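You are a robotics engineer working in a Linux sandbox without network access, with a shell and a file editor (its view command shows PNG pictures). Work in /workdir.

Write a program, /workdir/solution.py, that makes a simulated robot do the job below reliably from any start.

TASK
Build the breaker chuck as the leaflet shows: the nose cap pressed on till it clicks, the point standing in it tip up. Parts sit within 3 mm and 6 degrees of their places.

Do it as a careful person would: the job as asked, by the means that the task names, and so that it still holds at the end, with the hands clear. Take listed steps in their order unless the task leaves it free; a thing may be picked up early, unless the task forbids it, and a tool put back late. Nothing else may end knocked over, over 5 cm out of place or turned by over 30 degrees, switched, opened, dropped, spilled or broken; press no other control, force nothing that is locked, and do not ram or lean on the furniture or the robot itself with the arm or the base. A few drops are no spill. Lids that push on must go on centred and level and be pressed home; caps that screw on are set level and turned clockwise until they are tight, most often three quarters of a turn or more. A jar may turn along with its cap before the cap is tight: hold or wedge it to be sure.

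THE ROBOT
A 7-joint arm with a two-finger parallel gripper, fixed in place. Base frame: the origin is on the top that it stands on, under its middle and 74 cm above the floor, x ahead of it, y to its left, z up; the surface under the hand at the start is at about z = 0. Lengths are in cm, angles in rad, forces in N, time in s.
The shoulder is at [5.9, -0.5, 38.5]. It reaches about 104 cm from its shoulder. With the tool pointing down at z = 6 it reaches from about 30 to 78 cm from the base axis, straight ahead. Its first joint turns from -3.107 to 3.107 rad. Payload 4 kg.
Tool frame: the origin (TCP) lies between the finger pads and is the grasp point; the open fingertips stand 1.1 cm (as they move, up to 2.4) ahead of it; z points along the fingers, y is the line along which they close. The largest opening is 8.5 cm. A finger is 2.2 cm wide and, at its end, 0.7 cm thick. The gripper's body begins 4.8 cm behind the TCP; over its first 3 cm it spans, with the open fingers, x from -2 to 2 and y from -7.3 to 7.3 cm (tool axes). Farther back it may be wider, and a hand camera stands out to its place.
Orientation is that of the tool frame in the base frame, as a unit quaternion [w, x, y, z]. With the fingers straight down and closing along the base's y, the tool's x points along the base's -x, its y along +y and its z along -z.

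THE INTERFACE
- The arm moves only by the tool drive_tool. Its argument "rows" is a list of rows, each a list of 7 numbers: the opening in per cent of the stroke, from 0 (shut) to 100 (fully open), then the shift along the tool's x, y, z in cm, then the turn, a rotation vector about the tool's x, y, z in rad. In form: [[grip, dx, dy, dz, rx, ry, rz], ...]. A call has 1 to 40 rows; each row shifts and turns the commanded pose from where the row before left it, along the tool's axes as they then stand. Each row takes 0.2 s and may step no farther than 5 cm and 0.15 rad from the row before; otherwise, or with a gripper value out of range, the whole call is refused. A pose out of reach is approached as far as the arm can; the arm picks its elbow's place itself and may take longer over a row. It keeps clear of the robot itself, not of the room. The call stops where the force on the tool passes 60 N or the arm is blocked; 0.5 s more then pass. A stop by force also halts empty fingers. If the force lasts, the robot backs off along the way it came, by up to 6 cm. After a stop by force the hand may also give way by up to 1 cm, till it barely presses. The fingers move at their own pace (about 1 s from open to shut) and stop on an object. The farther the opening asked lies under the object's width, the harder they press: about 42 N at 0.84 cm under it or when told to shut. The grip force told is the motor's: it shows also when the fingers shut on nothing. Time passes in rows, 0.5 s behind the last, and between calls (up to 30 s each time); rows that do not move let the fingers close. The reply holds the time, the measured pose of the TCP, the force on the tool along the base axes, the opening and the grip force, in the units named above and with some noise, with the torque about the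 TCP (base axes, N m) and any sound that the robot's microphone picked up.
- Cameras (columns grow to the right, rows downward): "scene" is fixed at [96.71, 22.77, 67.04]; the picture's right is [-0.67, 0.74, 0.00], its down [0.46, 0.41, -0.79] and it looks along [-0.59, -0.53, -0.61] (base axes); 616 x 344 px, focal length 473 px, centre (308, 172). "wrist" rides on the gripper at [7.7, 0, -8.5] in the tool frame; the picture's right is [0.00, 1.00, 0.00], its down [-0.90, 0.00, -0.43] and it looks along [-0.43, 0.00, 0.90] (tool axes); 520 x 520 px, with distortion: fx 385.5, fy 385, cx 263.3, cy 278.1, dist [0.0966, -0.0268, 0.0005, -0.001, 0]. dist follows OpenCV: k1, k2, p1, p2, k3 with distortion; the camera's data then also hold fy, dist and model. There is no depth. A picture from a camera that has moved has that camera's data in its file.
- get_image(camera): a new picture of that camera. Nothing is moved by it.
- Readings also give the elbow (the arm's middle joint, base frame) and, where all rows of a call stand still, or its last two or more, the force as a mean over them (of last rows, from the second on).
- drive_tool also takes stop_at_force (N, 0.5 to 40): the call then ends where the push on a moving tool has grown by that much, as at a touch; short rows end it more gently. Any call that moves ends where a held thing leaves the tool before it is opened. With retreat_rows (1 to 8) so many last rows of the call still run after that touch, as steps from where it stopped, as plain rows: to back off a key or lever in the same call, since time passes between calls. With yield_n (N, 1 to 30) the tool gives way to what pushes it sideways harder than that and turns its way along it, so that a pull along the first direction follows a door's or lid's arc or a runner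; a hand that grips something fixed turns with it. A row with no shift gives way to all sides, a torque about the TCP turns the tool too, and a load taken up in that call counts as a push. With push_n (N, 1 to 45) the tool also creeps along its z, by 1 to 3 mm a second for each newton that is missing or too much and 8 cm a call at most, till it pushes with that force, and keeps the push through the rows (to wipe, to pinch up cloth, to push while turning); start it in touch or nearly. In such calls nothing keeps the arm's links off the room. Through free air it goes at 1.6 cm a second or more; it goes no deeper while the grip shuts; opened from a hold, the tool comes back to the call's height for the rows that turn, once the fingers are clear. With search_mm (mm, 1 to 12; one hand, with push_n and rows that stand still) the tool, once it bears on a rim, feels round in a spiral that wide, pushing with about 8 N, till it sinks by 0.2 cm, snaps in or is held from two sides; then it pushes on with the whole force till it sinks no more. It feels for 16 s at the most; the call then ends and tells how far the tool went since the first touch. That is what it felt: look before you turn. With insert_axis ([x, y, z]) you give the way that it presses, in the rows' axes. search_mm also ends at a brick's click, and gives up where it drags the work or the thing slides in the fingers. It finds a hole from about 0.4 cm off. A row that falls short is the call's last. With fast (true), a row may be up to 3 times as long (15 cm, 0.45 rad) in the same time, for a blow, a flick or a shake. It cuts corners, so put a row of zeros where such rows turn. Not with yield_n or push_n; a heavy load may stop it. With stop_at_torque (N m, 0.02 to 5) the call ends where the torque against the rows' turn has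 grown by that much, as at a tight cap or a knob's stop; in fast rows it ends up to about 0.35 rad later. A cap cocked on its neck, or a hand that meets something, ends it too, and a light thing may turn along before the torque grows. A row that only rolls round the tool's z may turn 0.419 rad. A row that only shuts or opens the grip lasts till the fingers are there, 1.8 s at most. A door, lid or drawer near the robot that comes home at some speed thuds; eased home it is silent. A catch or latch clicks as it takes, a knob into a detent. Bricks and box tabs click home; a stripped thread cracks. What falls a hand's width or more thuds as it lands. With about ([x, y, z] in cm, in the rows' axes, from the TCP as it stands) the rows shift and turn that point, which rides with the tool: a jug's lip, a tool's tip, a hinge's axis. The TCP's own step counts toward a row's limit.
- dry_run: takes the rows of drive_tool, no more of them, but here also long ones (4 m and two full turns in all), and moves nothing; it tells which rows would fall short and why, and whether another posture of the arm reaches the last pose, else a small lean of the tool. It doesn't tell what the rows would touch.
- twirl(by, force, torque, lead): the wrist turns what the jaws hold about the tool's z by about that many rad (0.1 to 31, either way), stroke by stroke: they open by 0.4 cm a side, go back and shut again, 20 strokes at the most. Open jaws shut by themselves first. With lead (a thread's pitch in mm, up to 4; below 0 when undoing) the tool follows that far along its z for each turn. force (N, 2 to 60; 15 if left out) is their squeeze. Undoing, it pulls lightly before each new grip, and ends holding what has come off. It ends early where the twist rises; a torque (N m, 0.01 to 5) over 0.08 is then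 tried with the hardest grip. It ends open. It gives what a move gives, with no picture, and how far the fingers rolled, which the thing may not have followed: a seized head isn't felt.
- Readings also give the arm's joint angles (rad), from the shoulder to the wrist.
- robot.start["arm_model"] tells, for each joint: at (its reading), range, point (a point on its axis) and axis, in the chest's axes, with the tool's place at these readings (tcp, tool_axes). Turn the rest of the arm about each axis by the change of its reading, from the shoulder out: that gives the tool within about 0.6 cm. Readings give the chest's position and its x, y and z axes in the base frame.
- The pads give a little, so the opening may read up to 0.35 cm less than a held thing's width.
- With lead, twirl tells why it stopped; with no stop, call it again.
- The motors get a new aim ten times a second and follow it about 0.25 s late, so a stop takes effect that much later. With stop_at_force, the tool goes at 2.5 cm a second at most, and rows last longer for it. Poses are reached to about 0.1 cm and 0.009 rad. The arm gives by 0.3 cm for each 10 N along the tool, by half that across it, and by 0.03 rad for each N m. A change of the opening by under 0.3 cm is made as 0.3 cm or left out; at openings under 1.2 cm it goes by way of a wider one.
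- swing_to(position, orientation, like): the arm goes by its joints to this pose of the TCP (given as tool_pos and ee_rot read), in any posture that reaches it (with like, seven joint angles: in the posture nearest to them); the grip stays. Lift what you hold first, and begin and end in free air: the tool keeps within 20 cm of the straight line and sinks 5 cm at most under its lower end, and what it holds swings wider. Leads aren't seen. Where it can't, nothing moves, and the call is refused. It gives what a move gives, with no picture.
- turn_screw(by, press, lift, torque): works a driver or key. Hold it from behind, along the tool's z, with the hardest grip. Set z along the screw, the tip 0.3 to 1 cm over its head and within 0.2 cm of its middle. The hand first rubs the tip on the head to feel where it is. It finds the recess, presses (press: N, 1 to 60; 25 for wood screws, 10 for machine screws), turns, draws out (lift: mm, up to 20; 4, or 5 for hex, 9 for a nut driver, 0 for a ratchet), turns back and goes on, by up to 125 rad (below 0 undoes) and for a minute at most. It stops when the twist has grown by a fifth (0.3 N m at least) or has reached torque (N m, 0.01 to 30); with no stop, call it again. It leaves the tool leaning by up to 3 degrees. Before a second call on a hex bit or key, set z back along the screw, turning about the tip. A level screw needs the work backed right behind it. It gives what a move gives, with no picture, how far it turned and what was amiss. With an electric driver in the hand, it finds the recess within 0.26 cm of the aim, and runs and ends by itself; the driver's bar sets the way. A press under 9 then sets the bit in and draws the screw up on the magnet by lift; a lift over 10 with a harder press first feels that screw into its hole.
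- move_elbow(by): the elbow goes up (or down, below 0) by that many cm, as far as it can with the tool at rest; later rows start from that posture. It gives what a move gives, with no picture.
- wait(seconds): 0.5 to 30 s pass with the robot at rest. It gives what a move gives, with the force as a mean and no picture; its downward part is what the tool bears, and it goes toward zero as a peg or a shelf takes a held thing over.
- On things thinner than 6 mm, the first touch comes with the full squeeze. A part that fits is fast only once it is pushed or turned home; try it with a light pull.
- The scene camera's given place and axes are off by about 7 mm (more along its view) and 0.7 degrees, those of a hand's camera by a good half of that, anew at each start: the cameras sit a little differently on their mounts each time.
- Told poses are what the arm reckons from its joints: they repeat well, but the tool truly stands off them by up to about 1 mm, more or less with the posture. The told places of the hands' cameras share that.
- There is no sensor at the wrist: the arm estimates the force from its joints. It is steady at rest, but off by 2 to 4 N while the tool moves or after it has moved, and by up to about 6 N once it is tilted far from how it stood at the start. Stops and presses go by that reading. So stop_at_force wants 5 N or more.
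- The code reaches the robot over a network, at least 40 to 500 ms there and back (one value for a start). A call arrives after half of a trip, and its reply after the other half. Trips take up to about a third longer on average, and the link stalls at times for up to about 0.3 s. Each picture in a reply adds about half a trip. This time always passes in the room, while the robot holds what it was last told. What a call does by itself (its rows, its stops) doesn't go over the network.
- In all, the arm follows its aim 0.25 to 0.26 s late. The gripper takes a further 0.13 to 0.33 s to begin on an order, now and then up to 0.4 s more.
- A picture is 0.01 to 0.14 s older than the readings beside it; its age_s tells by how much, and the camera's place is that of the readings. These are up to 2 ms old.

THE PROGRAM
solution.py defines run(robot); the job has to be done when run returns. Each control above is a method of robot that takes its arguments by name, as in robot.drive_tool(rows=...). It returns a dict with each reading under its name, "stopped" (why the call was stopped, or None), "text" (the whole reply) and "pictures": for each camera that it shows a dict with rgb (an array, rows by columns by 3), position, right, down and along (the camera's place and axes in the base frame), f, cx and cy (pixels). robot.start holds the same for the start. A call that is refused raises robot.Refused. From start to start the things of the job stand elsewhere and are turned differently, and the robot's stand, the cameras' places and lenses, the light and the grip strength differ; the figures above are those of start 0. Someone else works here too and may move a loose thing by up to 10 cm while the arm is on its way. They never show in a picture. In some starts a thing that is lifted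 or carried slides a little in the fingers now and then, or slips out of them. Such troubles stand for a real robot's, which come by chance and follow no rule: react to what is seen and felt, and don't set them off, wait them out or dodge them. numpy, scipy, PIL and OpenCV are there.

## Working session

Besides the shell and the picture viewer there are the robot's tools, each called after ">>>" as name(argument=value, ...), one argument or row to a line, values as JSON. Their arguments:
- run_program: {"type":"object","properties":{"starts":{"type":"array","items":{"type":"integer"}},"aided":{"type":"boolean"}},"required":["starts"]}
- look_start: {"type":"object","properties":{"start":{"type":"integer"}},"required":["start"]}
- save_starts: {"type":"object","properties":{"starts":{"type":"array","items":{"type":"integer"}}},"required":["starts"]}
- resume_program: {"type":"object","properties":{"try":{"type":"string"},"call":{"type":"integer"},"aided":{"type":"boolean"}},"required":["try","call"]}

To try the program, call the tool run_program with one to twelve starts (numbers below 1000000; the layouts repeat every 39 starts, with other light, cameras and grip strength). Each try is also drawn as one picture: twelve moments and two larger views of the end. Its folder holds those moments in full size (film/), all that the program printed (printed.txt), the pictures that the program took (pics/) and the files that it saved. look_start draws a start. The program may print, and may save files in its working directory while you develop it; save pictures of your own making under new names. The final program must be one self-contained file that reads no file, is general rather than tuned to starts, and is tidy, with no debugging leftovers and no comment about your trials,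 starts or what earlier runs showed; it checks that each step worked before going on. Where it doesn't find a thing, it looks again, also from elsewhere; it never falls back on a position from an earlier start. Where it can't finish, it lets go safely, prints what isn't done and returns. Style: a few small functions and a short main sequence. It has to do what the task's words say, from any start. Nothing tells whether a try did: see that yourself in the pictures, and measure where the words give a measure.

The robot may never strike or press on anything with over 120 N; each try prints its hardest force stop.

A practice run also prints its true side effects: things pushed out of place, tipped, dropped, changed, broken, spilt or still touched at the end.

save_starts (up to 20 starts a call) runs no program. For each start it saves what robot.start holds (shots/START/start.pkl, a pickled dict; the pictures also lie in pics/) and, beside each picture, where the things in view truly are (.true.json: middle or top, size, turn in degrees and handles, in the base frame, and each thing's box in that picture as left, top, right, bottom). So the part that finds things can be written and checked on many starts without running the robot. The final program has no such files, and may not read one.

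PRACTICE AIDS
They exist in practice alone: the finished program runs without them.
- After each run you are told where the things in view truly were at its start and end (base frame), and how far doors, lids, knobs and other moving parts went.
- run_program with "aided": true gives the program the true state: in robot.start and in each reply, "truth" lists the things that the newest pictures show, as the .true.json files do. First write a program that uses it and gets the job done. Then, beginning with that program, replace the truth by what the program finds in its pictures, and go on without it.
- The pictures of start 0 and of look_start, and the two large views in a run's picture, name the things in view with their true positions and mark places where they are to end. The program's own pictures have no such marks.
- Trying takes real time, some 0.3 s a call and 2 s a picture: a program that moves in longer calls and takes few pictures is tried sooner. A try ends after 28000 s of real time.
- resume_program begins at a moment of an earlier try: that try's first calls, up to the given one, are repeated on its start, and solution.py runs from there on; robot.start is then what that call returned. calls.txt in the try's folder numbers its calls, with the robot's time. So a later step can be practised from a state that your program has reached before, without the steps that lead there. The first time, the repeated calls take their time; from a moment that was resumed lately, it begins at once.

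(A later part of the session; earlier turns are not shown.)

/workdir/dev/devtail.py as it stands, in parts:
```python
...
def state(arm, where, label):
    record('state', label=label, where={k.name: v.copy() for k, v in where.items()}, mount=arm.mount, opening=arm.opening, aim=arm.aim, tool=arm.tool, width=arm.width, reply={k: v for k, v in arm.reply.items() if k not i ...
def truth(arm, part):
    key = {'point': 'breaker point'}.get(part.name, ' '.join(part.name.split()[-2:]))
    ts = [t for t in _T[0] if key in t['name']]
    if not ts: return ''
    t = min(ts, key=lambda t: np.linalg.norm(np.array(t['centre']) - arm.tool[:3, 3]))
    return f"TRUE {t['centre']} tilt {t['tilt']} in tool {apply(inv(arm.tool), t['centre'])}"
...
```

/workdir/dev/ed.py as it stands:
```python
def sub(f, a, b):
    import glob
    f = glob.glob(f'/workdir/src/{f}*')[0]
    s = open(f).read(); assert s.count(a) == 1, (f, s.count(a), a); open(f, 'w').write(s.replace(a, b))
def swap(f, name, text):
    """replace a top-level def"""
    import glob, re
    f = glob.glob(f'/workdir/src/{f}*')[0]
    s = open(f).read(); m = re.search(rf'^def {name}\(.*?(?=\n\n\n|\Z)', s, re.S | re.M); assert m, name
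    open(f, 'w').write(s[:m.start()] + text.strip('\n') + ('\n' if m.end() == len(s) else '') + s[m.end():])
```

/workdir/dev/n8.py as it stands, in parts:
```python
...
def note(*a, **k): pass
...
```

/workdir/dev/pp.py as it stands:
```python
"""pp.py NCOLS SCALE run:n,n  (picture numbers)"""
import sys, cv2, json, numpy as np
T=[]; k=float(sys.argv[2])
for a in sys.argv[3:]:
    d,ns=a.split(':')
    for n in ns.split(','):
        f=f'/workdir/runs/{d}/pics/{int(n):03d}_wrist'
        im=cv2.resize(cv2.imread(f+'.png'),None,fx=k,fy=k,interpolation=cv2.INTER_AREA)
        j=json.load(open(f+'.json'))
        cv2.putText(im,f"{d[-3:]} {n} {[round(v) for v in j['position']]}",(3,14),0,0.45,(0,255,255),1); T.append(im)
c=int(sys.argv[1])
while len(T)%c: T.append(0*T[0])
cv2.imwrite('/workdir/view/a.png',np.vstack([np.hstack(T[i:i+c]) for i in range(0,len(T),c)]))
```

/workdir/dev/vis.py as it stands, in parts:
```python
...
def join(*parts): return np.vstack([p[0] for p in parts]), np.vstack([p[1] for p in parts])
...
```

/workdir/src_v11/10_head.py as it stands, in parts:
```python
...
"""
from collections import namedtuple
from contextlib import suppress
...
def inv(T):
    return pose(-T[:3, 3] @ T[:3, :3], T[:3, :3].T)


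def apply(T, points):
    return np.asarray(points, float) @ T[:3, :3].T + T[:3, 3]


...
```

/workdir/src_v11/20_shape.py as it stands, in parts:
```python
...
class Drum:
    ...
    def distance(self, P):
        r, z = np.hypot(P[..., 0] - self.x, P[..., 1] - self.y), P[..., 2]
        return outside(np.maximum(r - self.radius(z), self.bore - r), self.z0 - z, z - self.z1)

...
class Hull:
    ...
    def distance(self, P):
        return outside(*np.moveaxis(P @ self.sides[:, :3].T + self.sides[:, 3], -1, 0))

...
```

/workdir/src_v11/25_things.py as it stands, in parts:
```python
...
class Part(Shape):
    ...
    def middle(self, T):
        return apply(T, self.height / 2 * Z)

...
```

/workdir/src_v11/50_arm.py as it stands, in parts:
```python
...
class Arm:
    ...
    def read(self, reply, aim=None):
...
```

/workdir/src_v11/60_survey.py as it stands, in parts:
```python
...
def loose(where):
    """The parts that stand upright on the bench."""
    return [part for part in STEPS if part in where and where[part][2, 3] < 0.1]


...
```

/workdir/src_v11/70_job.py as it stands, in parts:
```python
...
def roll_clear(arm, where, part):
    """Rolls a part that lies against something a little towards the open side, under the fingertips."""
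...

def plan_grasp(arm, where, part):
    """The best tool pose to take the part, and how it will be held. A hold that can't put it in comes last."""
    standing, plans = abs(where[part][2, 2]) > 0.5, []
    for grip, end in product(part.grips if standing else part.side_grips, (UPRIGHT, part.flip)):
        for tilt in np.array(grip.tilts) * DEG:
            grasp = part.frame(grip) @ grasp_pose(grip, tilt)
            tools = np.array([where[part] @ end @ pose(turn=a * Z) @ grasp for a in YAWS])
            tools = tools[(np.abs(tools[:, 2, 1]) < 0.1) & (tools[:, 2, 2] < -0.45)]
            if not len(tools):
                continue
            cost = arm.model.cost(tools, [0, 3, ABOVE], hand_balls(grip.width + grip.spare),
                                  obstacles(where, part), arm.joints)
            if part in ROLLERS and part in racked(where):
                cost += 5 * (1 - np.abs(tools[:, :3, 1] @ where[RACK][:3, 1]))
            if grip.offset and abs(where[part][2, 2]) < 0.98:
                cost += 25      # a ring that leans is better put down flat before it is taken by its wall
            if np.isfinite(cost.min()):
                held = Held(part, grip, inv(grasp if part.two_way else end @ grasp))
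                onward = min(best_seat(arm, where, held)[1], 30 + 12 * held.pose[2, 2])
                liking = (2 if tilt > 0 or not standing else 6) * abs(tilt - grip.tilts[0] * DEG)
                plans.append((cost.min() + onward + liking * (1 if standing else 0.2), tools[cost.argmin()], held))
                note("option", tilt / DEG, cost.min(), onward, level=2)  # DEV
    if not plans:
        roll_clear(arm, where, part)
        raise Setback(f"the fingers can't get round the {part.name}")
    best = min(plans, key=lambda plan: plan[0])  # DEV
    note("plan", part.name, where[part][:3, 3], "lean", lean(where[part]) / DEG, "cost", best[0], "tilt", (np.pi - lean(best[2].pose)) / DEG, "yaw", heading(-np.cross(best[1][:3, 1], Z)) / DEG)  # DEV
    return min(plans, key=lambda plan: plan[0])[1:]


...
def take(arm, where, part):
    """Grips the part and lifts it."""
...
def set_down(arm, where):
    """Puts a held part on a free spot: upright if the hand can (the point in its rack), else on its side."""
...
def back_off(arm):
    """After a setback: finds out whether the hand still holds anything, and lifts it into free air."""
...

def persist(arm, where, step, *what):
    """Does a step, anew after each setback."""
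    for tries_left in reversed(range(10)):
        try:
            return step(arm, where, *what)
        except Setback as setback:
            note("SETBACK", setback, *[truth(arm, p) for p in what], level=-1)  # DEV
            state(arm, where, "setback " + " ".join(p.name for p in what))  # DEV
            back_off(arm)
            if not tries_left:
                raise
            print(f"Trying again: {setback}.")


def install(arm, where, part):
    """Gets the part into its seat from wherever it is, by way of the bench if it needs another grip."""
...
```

View /workdir/view/a.png

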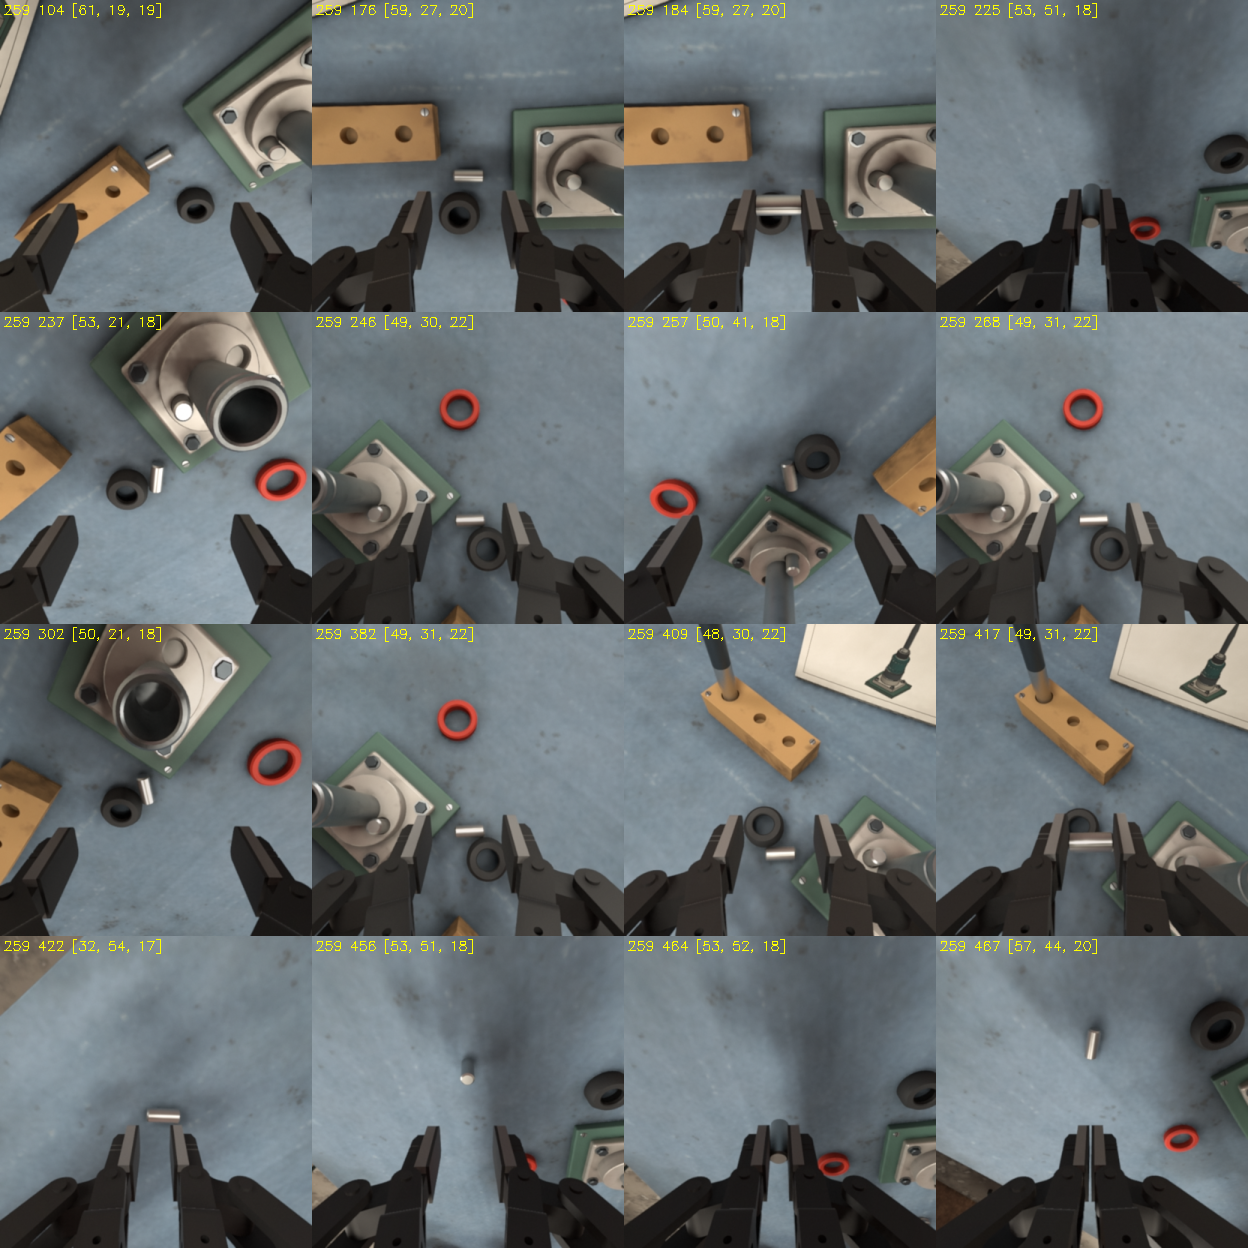

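```bash
cd /workdir; cat > /tmp/e.py <<'EOF'
exec(open('/workdir/dev/ed.py').read())
swap('70', 'persist', '''def persist(arm, where, step, *what):
    """Does a step, anew after each setback, until the same one has come ten times."""
    setbacks = Counter()
    while True:
        try:
            return step(arm, where, *what)
        except Setback as setback:
            note("SETBACK", setback, *[truth(arm, p) for p in what], level=-1)  # DEV
            state(arm, where, "setback " + " ".join(p.name for p in what))  # DEV
            back_off(arm)
            setbacks[str(setback)] += 1
            if setbacks[str(setback)] == 10:
                raise
            print(f"Trying again: {setback}.")
''')
sub('10', 'from collections import namedtuple', 'from collections import Counter, namedtuple')
sub('70', '''def plan_grasp(''', '''def make_room(arm, where, part):
    """Frees a fallen part that is boxed in: carries off a neighbour that can be taken, or else rolls it clear."""
    for other in loose(where):
        gap = other.distance(apply(inv(where[other]), part.middle(where[part]))) - part.size
        if other is not part and gap < 1.5 and grasps(arm, where, other):
            take(arm, where, other)
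            set_down(arm, where)
            return
    roll_clear(arm, where, part)


def plan_grasp(''')
sub('70', '''def plan_grasp(arm, where, part):
    """The best tool pose to take the part, and how it will be held. A hold that can't put it in comes last."""
''', '''def grasps(arm, where, part):
    """Ways to take the part: cost, tool pose, and how it will be held. A hold that can't put it in costs most."""
''')
sub('70', '''    if not plans:
        roll_clear(arm, where, part)
''', '''    return plans


def plan_grasp(arm, where, part):
    """The best tool pose to take the part, and how it will be held."""
    plans = grasps(arm, where, part)
    if not plans:
        make_room(arm, where, part)
''')
EOF
python /tmp/e.py; sed -n 30,108p src/70_job.py | grep -v DEV; python dev/pp.py 3 0.8 055_start262:195,204,220,224,299,314
```

```text
        return None, np.inf
    options, top = seats(arm, where, part), part.entry - part.seat
    cost = arm.model.cost(held.tool_at(np.array([T for T, _ in options])), [grip.drop + 0.1, top + 1, top + 5],
                          hand_balls(grip.width + 0.6), obstacles(where, part), posture)
    cost += [extra for _, extra in options]
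    return options[cost.argmin()][0], cost.min()


def roll_clear(arm, where, part):
    """Rolls a part that lies against something a little towards the open side, under the fingertips."""
    T, opening = where.pop(part), 1.5
    ways = np.array([level(heading(T[:3, 2]) + a) for a in (np.pi / 2, -np.pi / 2)])
    way = ways[room_at(where, part.middle(T) + 2 * ways).argmax()]
    top = part.middle(T) + (part.width / 2 + fingertip(opening)) * Z
    starts = list(product((0.7, 0.35, 0), heading(way) + np.array([0, np.pi])))
    tools = np.array([pose(top - back * way) @ tool_turn(yaw, 0) for back, yaw in starts])
    cost = arm.model.cost(tools, [0, ABOVE], hand_balls(opening), obstacles(where)) - [9 * back for back, _ in starts]
    if abs(T[2, 2]) < 0.5 and np.isfinite(cost.min()):
        tool, back = tools[cost.argmin()], starts[cost.argmin()][0]
        arm.grip(opening)
        arm.travel(shifted(tool, ABOVE * Z), where)
        arm.move(shifted(tool, -0.5 * Z), 0.2, force=6)
        arm.move(shifted(arm.aim, -0.1 * Z))
        arm.move(shifted(arm.aim, 2 * (back + 0.8) * way), 0.15)
        arm.rise(1, 0.2)


def make_room(arm, where, part):
    """Frees a fallen part that is boxed in: carries off a neighbour that can be taken, or else rolls it clear."""
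    for other in loose(where):
        gap = other.distance(apply(inv(where[other]), part.middle(where[part]))) - part.size
        if other is not part and gap < 1.5 and grasps(arm, where, other):
            take(arm, where, other)
            set_down(arm, where)
            return
    roll_clear(arm, where, part)


def grasps(arm, where, part):
    """Ways to take the part: cost, tool pose, and how it will be held. A hold that can't put it in costs most."""
    standing, plans = abs(where[part][2, 2]) > 0.5, []
    for grip, end in product(part.grips if standing else part.side_grips, (UPRIGHT, part.flip)):
        for tilt in np.array(grip.tilts) * DEG:
            grasp = part.frame(grip) @ grasp_pose(grip, tilt)
            tools = np.array([where[part] @ end @ pose(turn=a * Z) @ grasp for a in YAWS])
            tools = tools[(np.abs(tools[:, 2, 1]) < 0.1) & (tools[:, 2, 2] < -0.45)]
            if not len(tools):
                continue
            cost = arm.model.cost(tools, [0, 3, ABOVE], hand_balls(grip.width + grip.spare),
                                  obstacles(where, part), arm.joints)
            if part in ROLLERS and part in racked(where):
                cost += 5 * (1 - np.abs(tools[:, :3, 1] @ where[RACK][:3, 1]))
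            if grip.offset and abs(where[part][2, 2]) < 0.98:
                cost += 25      # a ring that leans is better put down flat before it is taken by its wall
            if np.isfinite(cost.min()):
                held = Held(part, grip, inv(grasp if part.two_way else end @ grasp))
                onward = min(best_seat(arm, where, held)[1], 30 + 12 * held.pose[2, 2])
                liking = (2 if tilt > 0 or not standing else 6) * abs(tilt - grip.tilts[0] * DEG)
                plans.append((cost.min() + onward + liking * (1 if standing else 0.2), tools[cost.argmin()], held))
    return plans


def plan_grasp(arm, where, part):
    """The best tool pose to take the part, and how it will be held."""
    plans = grasps(arm, where, part)
    if not plans:
        make_room(arm, where, part)
        raise Setback(f"the fingers can't get round the {part.name}")
    return min(plans, key=lambda plan: plan[0])[1:]


# ---------------------------------------------------------------- taking a part

def racked(where):
```

View /workdir/view/a.png

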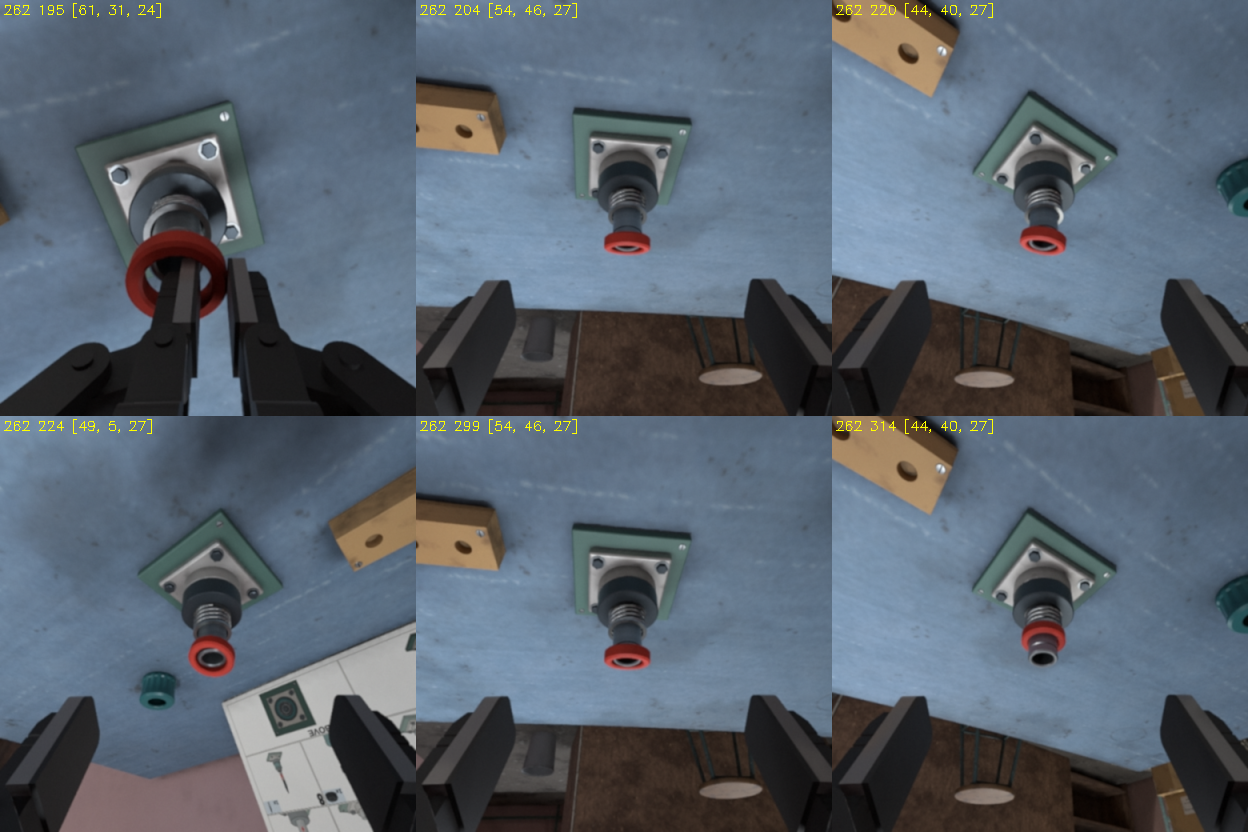

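>>> save_starts(
  starts=[259],
)

```text
shots/259: start.pkl, pics/000_scene.true.json, pics/000_wrist.true.json
```

```bash
cd /workdir && ls && ls dev && cat src/70_job.py
```

```text
dev
final_v1.py
final_v2.py
final_v3.py
final_v4.py
final_v5.py
final_v6.py
final_v7.py
final_v8.py
final_v9.py
pics
runs
shots
solution.py
src
src_v1
src_v10
src_v11
src_v2
src_v3
src_v4
src_v5
src_v6
src_v7
src_v8
src_v9
start0
view
base.py
build.py
c1.py
col.py
common.py
crop.py
devtail.py
dims.py
e1.py
e2.py
e3.py
e4.py
e5.py
ed.py
f1.py
f2.py
f3.py
f4.py
f5.py
f6.py
f7.py
fallen.pkl
fix0.npy
g1.py
g10.py
g11.py
g2.py
g3.py
g4.py
g5.py
g6.py
g7.py
g8.py
g9.py
h1.py
h2.py
h3.py
h4.py
h5.py
hits.py
k1.py
k2.py
k3.py
k4.py
k5.py
k6.py
k7.py
k8.py
k9.py
lay.py
lg.sh
looks.pkl
m1.py
m2.py
m3.py
m4.py
mont.py
n1.pkl
n1.py
n2.py
n3.py
n4.py
n5.py
n5_0.pkl
n5_1.pkl
n6.py
n7.py
n8.py
plate.py
pp.py
pv.py
q1.py
q2.py
q3.py
q4.py
q5.py
s1.py
s10.py
s11.py
s12.py
s2.py
s3.py
s4.py
s5.py
s6.py
s7.py
s8.py
s9.py
sheet.py
slides.py
stats.py
t1.py
t2.py
t3.py
t4.py
v1.py
vis.py
x1.py
x10.py
x11.py
x12.py
x13.py
x2.py
x3.py
x4.py
x5.py
x6.py
x7.py
x8.py
x9.py


# ---------------------------------------------------------------- choosing a grasp

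ABOVE = 8.0     # height from which the hand looks at a part before it takes it


def grasp_pose(grip, tilt):
    """The tool's pose in the part's frame, with the camera towards x."""
    corner = 1.1 * (abs(np.cos(tilt)) + abs(np.sin(tilt)))
    pad = (grip.low + corner) * Z - np.sign(tilt) * max(corner - grip.bite, 0) * X
    return pose(pad) @ tool_turn(0, tilt) @ pose([0, grip.offset, 1.1 - fingertip(grip.width)])


def seats(arm, where, part):
    """The poses that the part may have in the chuck, and a cost for each."""
    if part not in ROLLERS:
        return [(where[SPINDLE] @ pose(part.seat * Z, a * Z), 0) for a in YAWS]
    pockets = [where[SPINDLE] @ pose(turn=a * Z) @ pose([POCKET_X, 0, part.seat]) for a in (0, np.pi)]
    pockets.sort(key=lambda T: -np.linalg.norm(T[:3, 3] - arm.model.foot))
    taken = [where[other] for other in ROLLERS if other is not part and other in where]
    return [(T @ pose(turn=a * Z), 10 * i) for i, T in enumerate(pockets) for a in (0, np.pi)
            if all(apart(T, other) > 2 for other in taken)]


def best_seat(arm, where, held, posture=None):
    """The seat that the hand reaches best with the part held like this, and its cost."""
    part, grip = held.part, held.grip
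    if grip.drop is None:
        return None, np.inf
    options, top = seats(arm, where, part), part.entry - part.seat
    cost = arm.model.cost(held.tool_at(np.array([T for T, _ in options])), [grip.drop + 0.1, top + 1, top + 5],
                          hand_balls(grip.width + 0.6), obstacles(where, part), posture)
    cost += [extra for _, extra in options]
    return options[cost.argmin()][0], cost.min()


def roll_clear(arm, where, part):
    """Rolls a part that lies against something a little towards the open side, under the fingertips."""
    T, opening = where.pop(part), 1.5
    ways = np.array([level(heading(T[:3, 2]) + a) for a in (np.pi / 2, -np.pi / 2)])
    way = ways[room_at(where, part.middle(T) + 2 * ways).argmax()]
    top = part.middle(T) + (part.width / 2 + fingertip(opening)) * Z
    starts = list(product((0.7, 0.35, 0), heading(way) + np.array([0, np.pi])))
    tools = np.array([pose(top - back * way) @ tool_turn(yaw, 0) for back, yaw in starts])
    cost = arm.model.cost(tools, [0, ABOVE], hand_balls(opening), obstacles(where)) - [9 * back for back, _ in starts]
    note("roll", part.middle(T), way, cost)  # DEV
    if abs(T[2, 2]) < 0.5 and np.isfinite(cost.min()):
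        tool, back = tools[cost.argmin()], starts[cost.argmin()][0]
        arm.grip(opening)
        arm.travel(shifted(tool, ABOVE * Z), where)
        arm.move(shifted(tool, -0.5 * Z), 0.2, force=6)
        arm.move(shifted(arm.aim, -0.1 * Z))
        arm.move(shifted(arm.aim, 2 * (back + 0.8) * way), 0.15)
        note("rolled", arm.tool[:3, 3] - tool[:3, 3], arm.reply["ft_force"])  # DEV
        arm.rise(1, 0.2)


def make_room(arm, where, part):
    """Frees a fallen part that is boxed in: carries off a neighbour that can be taken, or else rolls it clear."""
    for other in loose(where):
        gap = other.distance(apply(inv(where[other]), part.middle(where[part]))) - part.size
        if other is not part and gap < 1.5 and grasps(arm, where, other):
            take(arm, where, other)
            set_down(arm, where)
            return
    roll_clear(arm, where, part)


def grasps(arm, where, part):
    """Ways to take the part: cost, tool pose, and how it will be held. A hold that can't put it in costs most."""
    standing, plans = abs(where[part][2, 2]) > 0.5, []
    for grip, end in product(part.grips if standing else part.side_grips, (UPRIGHT, part.flip)):
        for tilt in np.array(grip.tilts) * DEG:
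            grasp = part.frame(grip) @ grasp_pose(grip, tilt)
            tools = np.array([where[part] @ end @ pose(turn=a * Z) @ grasp for a in YAWS])
            tools = tools[(np.abs(tools[:, 2, 1]) < 0.1) & (tools[:, 2, 2] < -0.45)]
            if not len(tools):
                continue
            cost = arm.model.cost(tools, [0, 3, ABOVE], hand_balls(grip.width + grip.spare),
                                  obstacles(where, part), arm.joints)
            if part in ROLLERS and part in racked(where):
                cost += 5 * (1 - np.abs(tools[:, :3, 1] @ where[RACK][:3, 1]))
            if grip.offset and abs(where[part][2, 2]) < 0.98:
                cost += 25      # a ring that leans is better put down flat before it is taken by its wall
            if np.isfinite(cost.min()):
                held = Held(part, grip, inv(grasp if part.two_way else end @ grasp))
                onward = min(best_seat(arm, where, held)[1], 30 + 12 * held.pose[2, 2])
                liking = (2 if tilt > 0 or not standing else 6) * abs(tilt - grip.tilts[0] * DEG)
                plans.append((cost.min() + onward + liking * (1 if standing else 0.2), tools[cost.argmin()], held))
                note("option", tilt / DEG, cost.min(), onward, level=2)  # DEV
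    return plans


def plan_grasp(arm, where, part):
    """The best tool pose to take the part, and how it will be held."""
    plans = grasps(arm, where, part)
    if not plans:
        make_room(arm, where, part)
        raise Setback(f"the fingers can't get round the {part.name}")
    best = min(plans, key=lambda plan: plan[0])  # DEV
    note("plan", part.name, where[part][:3, 3], "lean", lean(where[part]) / DEG, "cost", best[0], "tilt", (np.pi - lean(best[2].pose)) / DEG, "yaw", heading(-np.cross(best[1][:3, 1], Z)) / DEG)  # DEV
    return min(plans, key=lambda plan: plan[0])[1:]


# ---------------------------------------------------------------- taking a part

def racked(where):
    return [part for part in STEPS
            if part.in_rack and part in where and apart(where[part], where[RACK] @ pose(part.in_rack)) < 0.1]


def locate(view, where, part):
    """Measures the part anew in a close picture. False if it isn't there or rests in another way."""
    stock = racked(where)
    spot(view, where, [other for other in loose(where) if other is not part])
    if part in stock:
        where[RACK] = fit(view.without([(p, where[p]) for p in stock]), RACK, where[RACK], [1.2, 1.2, 0, 0, 0, 0.06])
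        where.update({p: where[RACK] @ pose(p.in_rack) for p in stock})
        note("rack", where[RACK][:3, 3], edge_match(view, RACK, where[RACK]), "part", edge_match(view, part, where[part]))  # DEV
        return edge_match(view, part, where[part]) > 0.2
    view, middle = alone(view, where, part), part.middle(where[part])
    as_known = shifted(where[part], -middle * [1, 1, 0])
    found, *rivals = [find(view, part, middle, 13, rest) for rest in [as_known, *part.rests]]
    unmoved = nudged(view, part, where[part], 0.4)
    # steel can mirror something dark, so clear edges at the known place count without the colours
    found = best_of([found, unmoved, Find(0.8 * edge_match(view, part, unmoved.pose), unmoved.pose)])
    note("close", part.name, found.merit, *([found.pose[:3, 3], lean(found.pose) / DEG] if found.merit else []), [f.merit for f in rivals])  # DEV
    where[part] = found.pose
    return found.merit > max(LIKELY - 0.05, best_of(rivals).merit - 0.12)


def hover(arm, where, part):
    """Brings the open hand over the part. Returns the tool's pose for the grasp, and how it will hold."""
    if part not in where and not search(arm, where, part):
        # the search leaves out the part's own seat, so that is the next place to look
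        where[part] = seats(arm, where, part)[0][0]
        raise Setback(f"the {part.name} is nowhere to be seen")
    for looks in range(5):
        tool, held = plan_grasp(arm, where, part)
        opening, over = min(held.grip.width + held.grip.spare, STROKE), shifted(tool, ABOVE * Z)
        if arm.opening != opening:
            arm.grip(opening)
        if looks and apart(over, arm.aim) < 1 and np.linalg.norm(turn_between(over, arm.aim)) < 0.3:
            return tool, held
        arm.travel(over, where)
        if not locate(arm.look(), where, part):
            break
    del where[part]
    raise Setback(f"the {part.name} isn't where it was thought to be")


def sight_between_fingers(arm, held):
    """Makes sure that the part is still there, and learns how far along its line of sight the camera errs."""
    view, part = arm.look(), held.part
    T = arm.tool @ held.pose
    ray = unit(apply(T, part.height * Z) - view.eye)
    pivot = pose(T[:3, 3], Rotation.align_vectors([ray, arm.tool[:3, 1]], [Z, Y], [1e3, 1])[0].as_matrix())
    F = fit(view, part, T, [0.2, 0.3, 0.4, 0, 0, 0], pivot)
    note("between", (F[:3, 3] - T[:3, 3]) @ pivot[:3, :3], edge_match(view, part, F), truth(arm, part))  # DEV
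    if edge_match(view, part, F) < 0.2:
        raise Setback(f"the {part.name} isn't between the fingers")
    held.bias = (F[:3, 3] - T[:3, 3]) @ ray * ray @ arm.tool[:3, :3]


def take(arm, where, part):
    """Grips the part and lifts it."""
    tool, held = hover(arm, where, part)
    arm.move(shifted(tool, (ABOVE - 1) * Z))
    reached = arm.move(shifted(tool, 1.5 * Z), 0.5, force=10) and arm.move(tool, 0.25, force=8)
    if part not in racked(where):
        del where[part]
    if not reached:
        short = arm.tool[2, 3] - tool[2, 3]
        if short > 0.8:
            raise Setback(f"the fingers met something at the {part.name}")
        held.pose = inv(shifted(tool, short * Z)) @ tool @ held.pose
    if not part.in_rack:
        sight_between_fingers(arm, held)
    arm.grip(held.grip.width - held.grip.squeeze)
    note("gripped", arm.width, arm.reply["grip_force"], "off", (inv(tool) @ arm.tool)[:3, 3])  # DEV
    if arm.width < held.grip.width - 0.5 and held.grip.squeeze == 1:
        where.pop(part, None)
        raise Setback(f"the fingers missed the {part.name}")
    arm.held = held
    arm.rise(3, 0.6)
    arm.rise(ABOVE - 3, 2)
    watch(arm)
    where.pop(part, None)


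def watch(arm):
    """Makes sure that the part is in the hand, and follows it if it has slid or turned. Returns the picture."""
    view, held = arm.look(), arm.held
    part, grip = held.part, held.grip
    flat = min(arm.width / part.width, 1) if part in (BUFFER, CAP) and grip.width == part.width else 1
    shape = copy(part)
    shape.edges = [edge * np.tile([1, flat, 1], 2) for edge in part.edges]
    T, y = arm.tool @ shifted(held.pose, held.bias), arm.tool[:3, 1]
    pivot = pose(apply(arm.tool, (fingertip(grip.width) - 1.1) * Z),
                 Rotation.align_vectors([y, (T @ part.frame(grip))[:3, 2]], [Y, Z])[0].as_matrix())
    play = np.array([0.07, 0.06, 0.04, 0.003, 0.01, 0]) + 0.04 * bool(grip.offset) * np.r_[0, 0, 0, 1, 1, 0]
    slips = [(0, 0), (0.07, [0, 0, 1.6, 0, 0, 0])] + [(0.15, [0.25, 0, 0.3, 0, 0.21, 0])] * (not part.in_rack)
    fits = [(doubt, fit(view, shape, T, play + slip, pivot)) for doubt, slip in slips[:1 if grip.endwise else 3]]
    found = max((Find(edge_match(view, shape, F) - doubt, F) for doubt, F in fits), key=lambda f: f.merit)
    record("hand", part=part.name, hold=held.pose, bias=held.bias, tool=arm.tool, mount=arm.mount, width=arm.width)  # DEV
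    D = inv(pivot) @ found.pose @ inv(T) @ pivot  # DEV
    note("in hand", D[:3, 3], turn_between(np.eye(4), D)[1] / DEG, [edge_match(view, shape, F) for _, F in fits], "w", arm.width, arm.reply["grip_force"], truth(arm, part), "SLID" * int(found.pose is not fits[0][1]))  # DEV
    if (found.merit < 0.25) if grip.squeeze < 1 else (arm.width < grip.width - 0.5):
        arm.held = None
    if not arm.held or found.merit < 0.15:
        raise Setback(f"the {part.name} isn't where it should be in the hand")
    held.pose = shifted(inv(arm.tool) @ found.pose, -held.bias)
    if grip.offset:
        # the finger in its bore centres the ring, and that finger's tip limits how far down it can be brought
        held.pose[[0, 2], 3] = 0, fingertip(grip.width) + grip.low
    return view


def free_places(arm, where):
    """Handy spots on the bench with room round them, the best first."""
    spots = np.array([arm.model.foot + r * level(a * DEG) for r in (45, 52, 59, 66) for a in range(-60, 91, 6)])
    far = np.linalg.norm(spots - where[SPINDLE][:3, 3], axis=1)
    return spots[np.argsort(far + 5 * np.maximum(12 - room_at(where, spots + Z), 0))[:6]]


def set_down(arm, where):
    """Puts a held part on a free spot: upright if the hand can (the point in its rack), else on its side."""
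    if not arm.held:
        return
    where.pop(arm.held.part, None)
    held, spots = arm.held, free_places(arm, where)
    part, opening = held.part, held.grip.release
    rests = [(spot, UPRIGHT, 0) for spot in ([apply(where[RACK], part.in_rack)] if part is POINT else spots)]
    rests += [(spot, part.tipped(90) @ pose(turn=a * Z), 20) for spot in spots for a in (0, np.pi)]
    places = np.array([pose(spot, a * Z) @ rest for spot, rest, _ in rests for a in YAWS])
    cost = arm.model.cost(held.tool_at(places), [0.2, 3, ABOVE], hand_balls(opening), obstacles(where), arm.joints)
    cost += np.repeat([extra + 0.1 * i for i, (_, _, extra) in enumerate(rests)], len(YAWS))
    cost += 2 * (places[:, :3, 2] * unit(places[:, :3, 3] - arm.model.foot)).sum(1)
    if not np.isfinite(cost.min()):
        raise Setback(f"there is no room to put the {part.name} down")
    place = places[cost.argmin()]
    note("set down", place[:3, 3], lean(place) / DEG, cost.min())  # DEV
    arm.travel(shifted(held.tool_at(place), 6 * Z), where)
    arm.move(shifted(held.tool_at(place), -0.05 * Z), 0.15, force=7)
    arm.let_go(opening)
    if held.grip.offset:
        # the bench strips off a ring that clings to the finger in its bore
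        arm.move(shifted(arm.aim, -0.3 * Z), 0.1)
    where[part] = place
    arm.rise(ABOVE + part.height - held.grip.low, 2)


# ---------------------------------------------------------------- putting it in

def line_up(arm, where, seat):
    """Brings the held part just over its rim. Returns the tool's pose for the seat."""
    held = arm.held
    over = (held.part.entry - held.part.seat + 0.6) * Z
    tool = held.tool_at(seat)
    for _ in range(3):
        arm.move(shifted(tool, over), 1.0, force=10)
        view = watch(arm)
        hidden = [(part, T) for part, T in {**where, held.part: arm.tool @ held.pose}.items() if part in STEPS]
        spindle = fit(view.without(hidden, rim=3), SPINDLE, where[SPINDLE], [0.1, 0.1, 0.05, 0.002, 0.002, 0.002])
        # this picture and the survey count alike
        place = (seat[:3, 3] + apply(spindle @ inv(where[SPINDLE]), seat[:3, 3] + over) - over) / 2
        tool = held.tool_at(pose(place, seat[:3, :3]))
        note("line up", place + over - (arm.tool @ held.pose)[:3, 3], "spindle", spindle[:3, 3] - where[SPINDLE][:3, 3], "aim off", arm.tool[:3, 3] - arm.aim[:3, 3], turn_between(arm.aim, arm.tool) / DEG)  # DEV
        if apart(shifted(tool, over), arm.aim) < 0.35:
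            arm.move(shifted(tool, over), 0.2)
            return tool
    raise Setback(f"the {held.part.name} can't be lined up")


def push_home(arm, tool):
    """Goes down to the tool pose unless something bears. Returns how far short of it the tool ends."""
    for force in (7, 10):
        through = arm.move(shifted(tool, -0.1 * Z), 0.2, force=force)
        note("push", arm.tool[:3, 3] - tool[:3, 3], arm.reply["ft_force"], arm.width, through)  # DEV
        if through or arm.tool[2, 3] - tool[2, 3] < 0.15:
            break
    return arm.tool[2, 3] - tool[2, 3]


def work_in(arm, where, seat):
    """Lowers the held part into its seat. If it catches on the rim, tries again a little to one side."""
    part, grip = arm.held.part, arm.held.grip
    depth = part.entry - part.seat - grip.drop
    well_in, nudge = min(depth - 0.3, 0.7 * depth, 2), np.zeros(3)
    for tries in range(5):
        short = push_home(arm, shifted(line_up(arm, where, shifted(seat, nudge)), grip.drop * Z))
        if short < (well_in if tries else min(well_in, 0.3)):
            return
        if short > well_in:
            nudge = 0.09 * level(2.4 * tries)
    raise Setback(f"the {part.name} doesn't go in")


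def put_in(arm, where, seat):
    """Carries the held part to its seat, lowers it in and lets go. A roller comes in from the side."""
    held = arm.held
    part, grip = held.part, held.grip
    over = (part.entry - part.seat + 0.6) * Z
    aside = (seat[:3, 3] - where[SPINDLE][:3, 3]) * [1, 1, 0] / POCKET_X
    arm.travel(shifted(held.tool_at(seat), over + aside + (9.5 if part in ROLLERS else 3.5) * Z), where)
    watch(arm)
    where[part] = seat
    if part in ROLLERS and not arm.move(shifted(held.tool_at(seat), over + aside + Z), force=12):
        raise Setback("the hand met something at the spindle")
    work_in(arm, where, seat)
    arm.let_go(grip.release)
    arm.move(shifted(arm.aim, 2 * Z + 0.7 * aside), 0.7)
    arm.rise(max(TUBE_TOP + 1, part.seat + part.height) + 3 - arm.aim[2, 3] + fingertip(arm.width))


def shows_seated(view, where, part, seat):
    """Whether the picture shows the part's upper edges at this seat, and no better higher up."""
    shape = copy(part)
    shape.edges = [edge for edge in part.edges if edge[0, 2] > 0.3]
    shape.distance = lambda P: np.minimum(part.distance(P), SPINDLE.distance(apply(inv(where[SPINDLE]) @ seat, P)))
    shifts = grid([0.1, 0.1, 0.8], [0.05] * 3) + 0.7 * Z
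    support = view.support(placed(seen(view, shape, seat), seat @ poses(np.c_[shifts, 0 * shifts])))
    here, higher = support[shifts[:, 2] < 0.22].max(), support[shifts[:, 2] > 0.42].max()
    note("check", part.name, here, [higher])  # DEV
    # the bare end of the tube has edges much like the cap's
    return here > max(0.47 if part is CAP else 0.4, higher - 0.05)


def press(arm, where, part, force, turns):
    """Presses a ring down the spindle with both fingertips, once for each of these turns of the hand."""
    opening, clear = 2.0 if part is CAP else 3.1, TUBE_TOP + 1.5 - part.seat
    top = pose(where[SPINDLE][:3, 3] + (part.seat + part.height + fingertip(opening)) * Z)
    arm.grip(opening)
    for turn in turns:
        tools = np.array([top @ tool_turn(a, 0) for a in flanking(where[SPINDLE], turn * DEG)])
        cost = arm.model.cost(tools, [0, clear], hand_balls(opening), obstacles(where, SPINDLE, *STEPS), arm.joints)
        tool = tools[cost.argmin()]
        arm.travel(shifted(tool, (clear + 2) * Z), where)
        arm.move(shifted(tool, clear * Z), 1.0, force=10)
        arm.move(shifted(tool, -0.04 * force * Z), 0.12, force=force)
        note("press", part.name, part.seat + arm.tool[2, 3] - tool[2, 3], arm.reply["ft_force"], arm.width, arm.heard, truth(arm, part))  # DEV
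        arm.move(shifted(tool, (clear + 2) * Z), 1.0)


def is_seated(arm, where, part):
    """Whether the part is seen in its seat, looking aslant from up to three sides. If not, it counts as lost.

    A ring that isn't seen there at once may hang on the tube, and is pressed down from two directions.
    """
    for turn in (0, 0.6, -0.6):
        view = look_at(arm, where, part.middle(where[part]), 20 + part.seat + part.height / 2,
                       50 * DEG, flanking(where[SPINDLE], turn))
        record("check", part=part.name, where={k.name: v for k, v in where.items()}, tool=arm.tool, mount=arm.mount, width=arm.width, seat=where[part]); note(truth(arm, part))  # DEV
        if shows_seated(view, where, part, where[part]):
            return True
        if turn == 0 and not part.in_rack:
            press(arm, where, part, 12, (0, 90))
    del where[part]
    return False


def press_cap(arm, where):
    """Presses the cap on until it clicks."""
    for force, turn in ((22, 0), (30, 90), (38, 45)):
        press(arm, where, CAP, force, [turn])
        if "snap" in arm.heard or "click" in arm.heard:
            return
    raise Setback("the nose cap doesn't click")


# ---------------------------------------------------------------- the job

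def back_off(arm):
    """After a setback: finds out whether the hand still holds anything, and lifts it into free air."""
    if arm.held:
        with suppress(Setback):
            arm.grip(arm.opening)
        with suppress(Setback):
            watch(arm)
    lowest = arm.aim @ (arm.held.pose if arm.held else pose(fingertip(arm.width) * Z))
    with suppress(Setback):
        arm.rise(TUBE_TOP + 4 - lowest[2, 3], 1.5)


def persist(arm, where, step, *what):
    """Does a step, anew after each setback, until the same one has come ten times."""
    setbacks = Counter()
    while True:
        try:
            return step(arm, where, *what)
        except Setback as setback:
            note("SETBACK", setback, *[truth(arm, p) for p in what], level=-1)  # DEV
            state(arm, where, "setback " + " ".join(p.name for p in what))  # DEV
            back_off(arm)
            setbacks[str(setback)] += 1
            if setbacks[str(setback)] == 10:
                raise
            print(f"Trying again: {setback}.")


def install(arm, where, part):
    """Gets the part into its seat from wherever it is, by way of the bench if it needs another grip."""
    for _ in range(5):
        set_down(arm, where)
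        at_spindle = part in where and np.linalg.norm((where[part] - where[SPINDLE])[:2, 3]) < 3
        if at_spindle and is_seated(arm, where, part):
            return
        state(arm, where, part.name)  # DEV
        take(arm, where, part)
        seat, cost = best_seat(arm, where, arm.held, arm.joints)
        slid_to_tip = part is POINT and arm.width < POINT.width - 0.15
        if np.isfinite(cost) and not slid_to_tip:
            put_in(arm, where, seat)
    raise Setback(f"the {part.name} won't stay in its seat")


def clear_hand(arm, where):
    """Leaves the hand empty and in free air. With no way to a free spot, a part goes down right where it is."""
    with suppress(Setback):
        persist(arm, where, set_down)
    with suppress(Setback):
        if arm.held:
            arm.move(shifted(arm.aim, -(arm.aim @ arm.held.pose)[2, 3] * Z), 0.5, force=7)
            arm.let_go(arm.held.grip.release)
        arm.rise(ABOVE, 2)


def run(robot):
    arm, where, to_do = Arm(robot), {}, list(STEPS)
    try:
        persist(arm, where, survey)
        while to_do:
            arm.heard = ""
            persist(arm, where, install, to_do[0])
            if to_do[0] is CAP:
                persist(arm, where, press_cap)
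            to_do.pop(0)
        print("The chuck is built.")
    except (Setback, robot.Refused) as setback:
        print(f"Stopped: {setback}. Not done: {', '.join(part.name for part in to_do)}.")
    clear_hand(arm, where)
```

```bash
cd /workdir && cat dev/x12.py | cut -c1-200 | head -60; cat dev/build.py; ls tries 2>/dev/null | tail -20
```

```text
START = b'\x80\x04\x95\xe0\x06\x00\x00\x00\x00\x00\x00}\x94(\x8c\x07stopped\x94N\x8c\x04text\x94XV\x01\x00\x00t: 0.0\ntool_pos: [22.38, 49.51, 29.68]\nee_rot: [0.0, 0.0, 1.0, 0.0]\nft_force: [0.0, 0.0

def run(robot):
    import pickle
    robot.start = pickle.loads(START)
    arm = Arm(robot); arm.read(robot.wait(seconds=.5)); arm.grip(STROKE)
    where = {SPINDLE: pose([49.5, 24.6, 0], 9 * DEG * Z), RACK: pose([30.1, 25.6, 0], 9 * DEG * Z), LEAFLET: pose([41.6, 55.6, 0], 7 * DEG * Z)}
    where[RING] = pose([64.9, 6.4, 0], 120 * DEG * Z) @ RING.tipped(90)
    arm.rise(43 - arm.aim[2, 3]); stock_rack(arm, where); calibrate(arm, where)
    where[SLEEVE] = pose([50.9, 11.8, 0]); where[SPRING] = pose([64.8, 35.6, 0]); where[BUFFER] = pose([42.3, 37.3, 0]); where[CAP] = pose([30.7, 5.9, 0])
    for r, a in zip(ROLLERS, (0, np.pi)): where[r] = where[SPINDLE] @ pose(turn=a * Z) @ pose([POCKET_X, 0, r.seat])
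    for i in range(3):
        try:
            install(arm, where, RING); print('seated'); break
        except Setback as s:
            print('SETBACK', s); back_off(arm)
    print('\n'.join(l[:150] for l in _LOG if any(k in l for k in ('inspect', 'plan', 'close', 'gripped', 'in hand', 'push', 'check', 'set down', 'between'))))
"""build.py [final] | build.py EXPERIMENT.py RUN_DIR CALL"""
import glob, sys, pickle, re
src = ''.join(open(f).read() for f in sorted(glob.glob('/workdir/src/*.py')))
if 'final' in sys.argv: src = ''.join(l for l in src.splitlines(True) if '# DEV' not in l)
else:
    tail = open('/workdir/dev/devtail.py').read()
    if len(sys.argv) > 1:
        exp = open(sys.argv[1]).read()
        if len(sys.argv) > 2:
            d, n = sys.argv[2], int(sys.argv[3]); s = int(re.search(r'start(\d+)', d).group(1))
            start = {k: v for k, v in pickle.load(open(f'/workdir/shots/{s}/start.pkl', 'rb')).items() if k != 'pictures'}
            st = [r for r in pickle.load(open(d + '/records.pkl', 'rb')) if r['n'] <= n and r['kind'] == 'state'][-1]
            if st['n'] != n: st = dict(st, n=n); st.pop('reply')
            exp = f'RESUME = {pickle.dumps((start, st))!r}\n' + exp
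        tail = tail.replace('#EXPERIMENT', exp)
    src += tail
open('/workdir/solution.py', 'w').write(src); compile(src, 'solution.py', 'exec'); print(len(src.splitlines()), 'lines')
```

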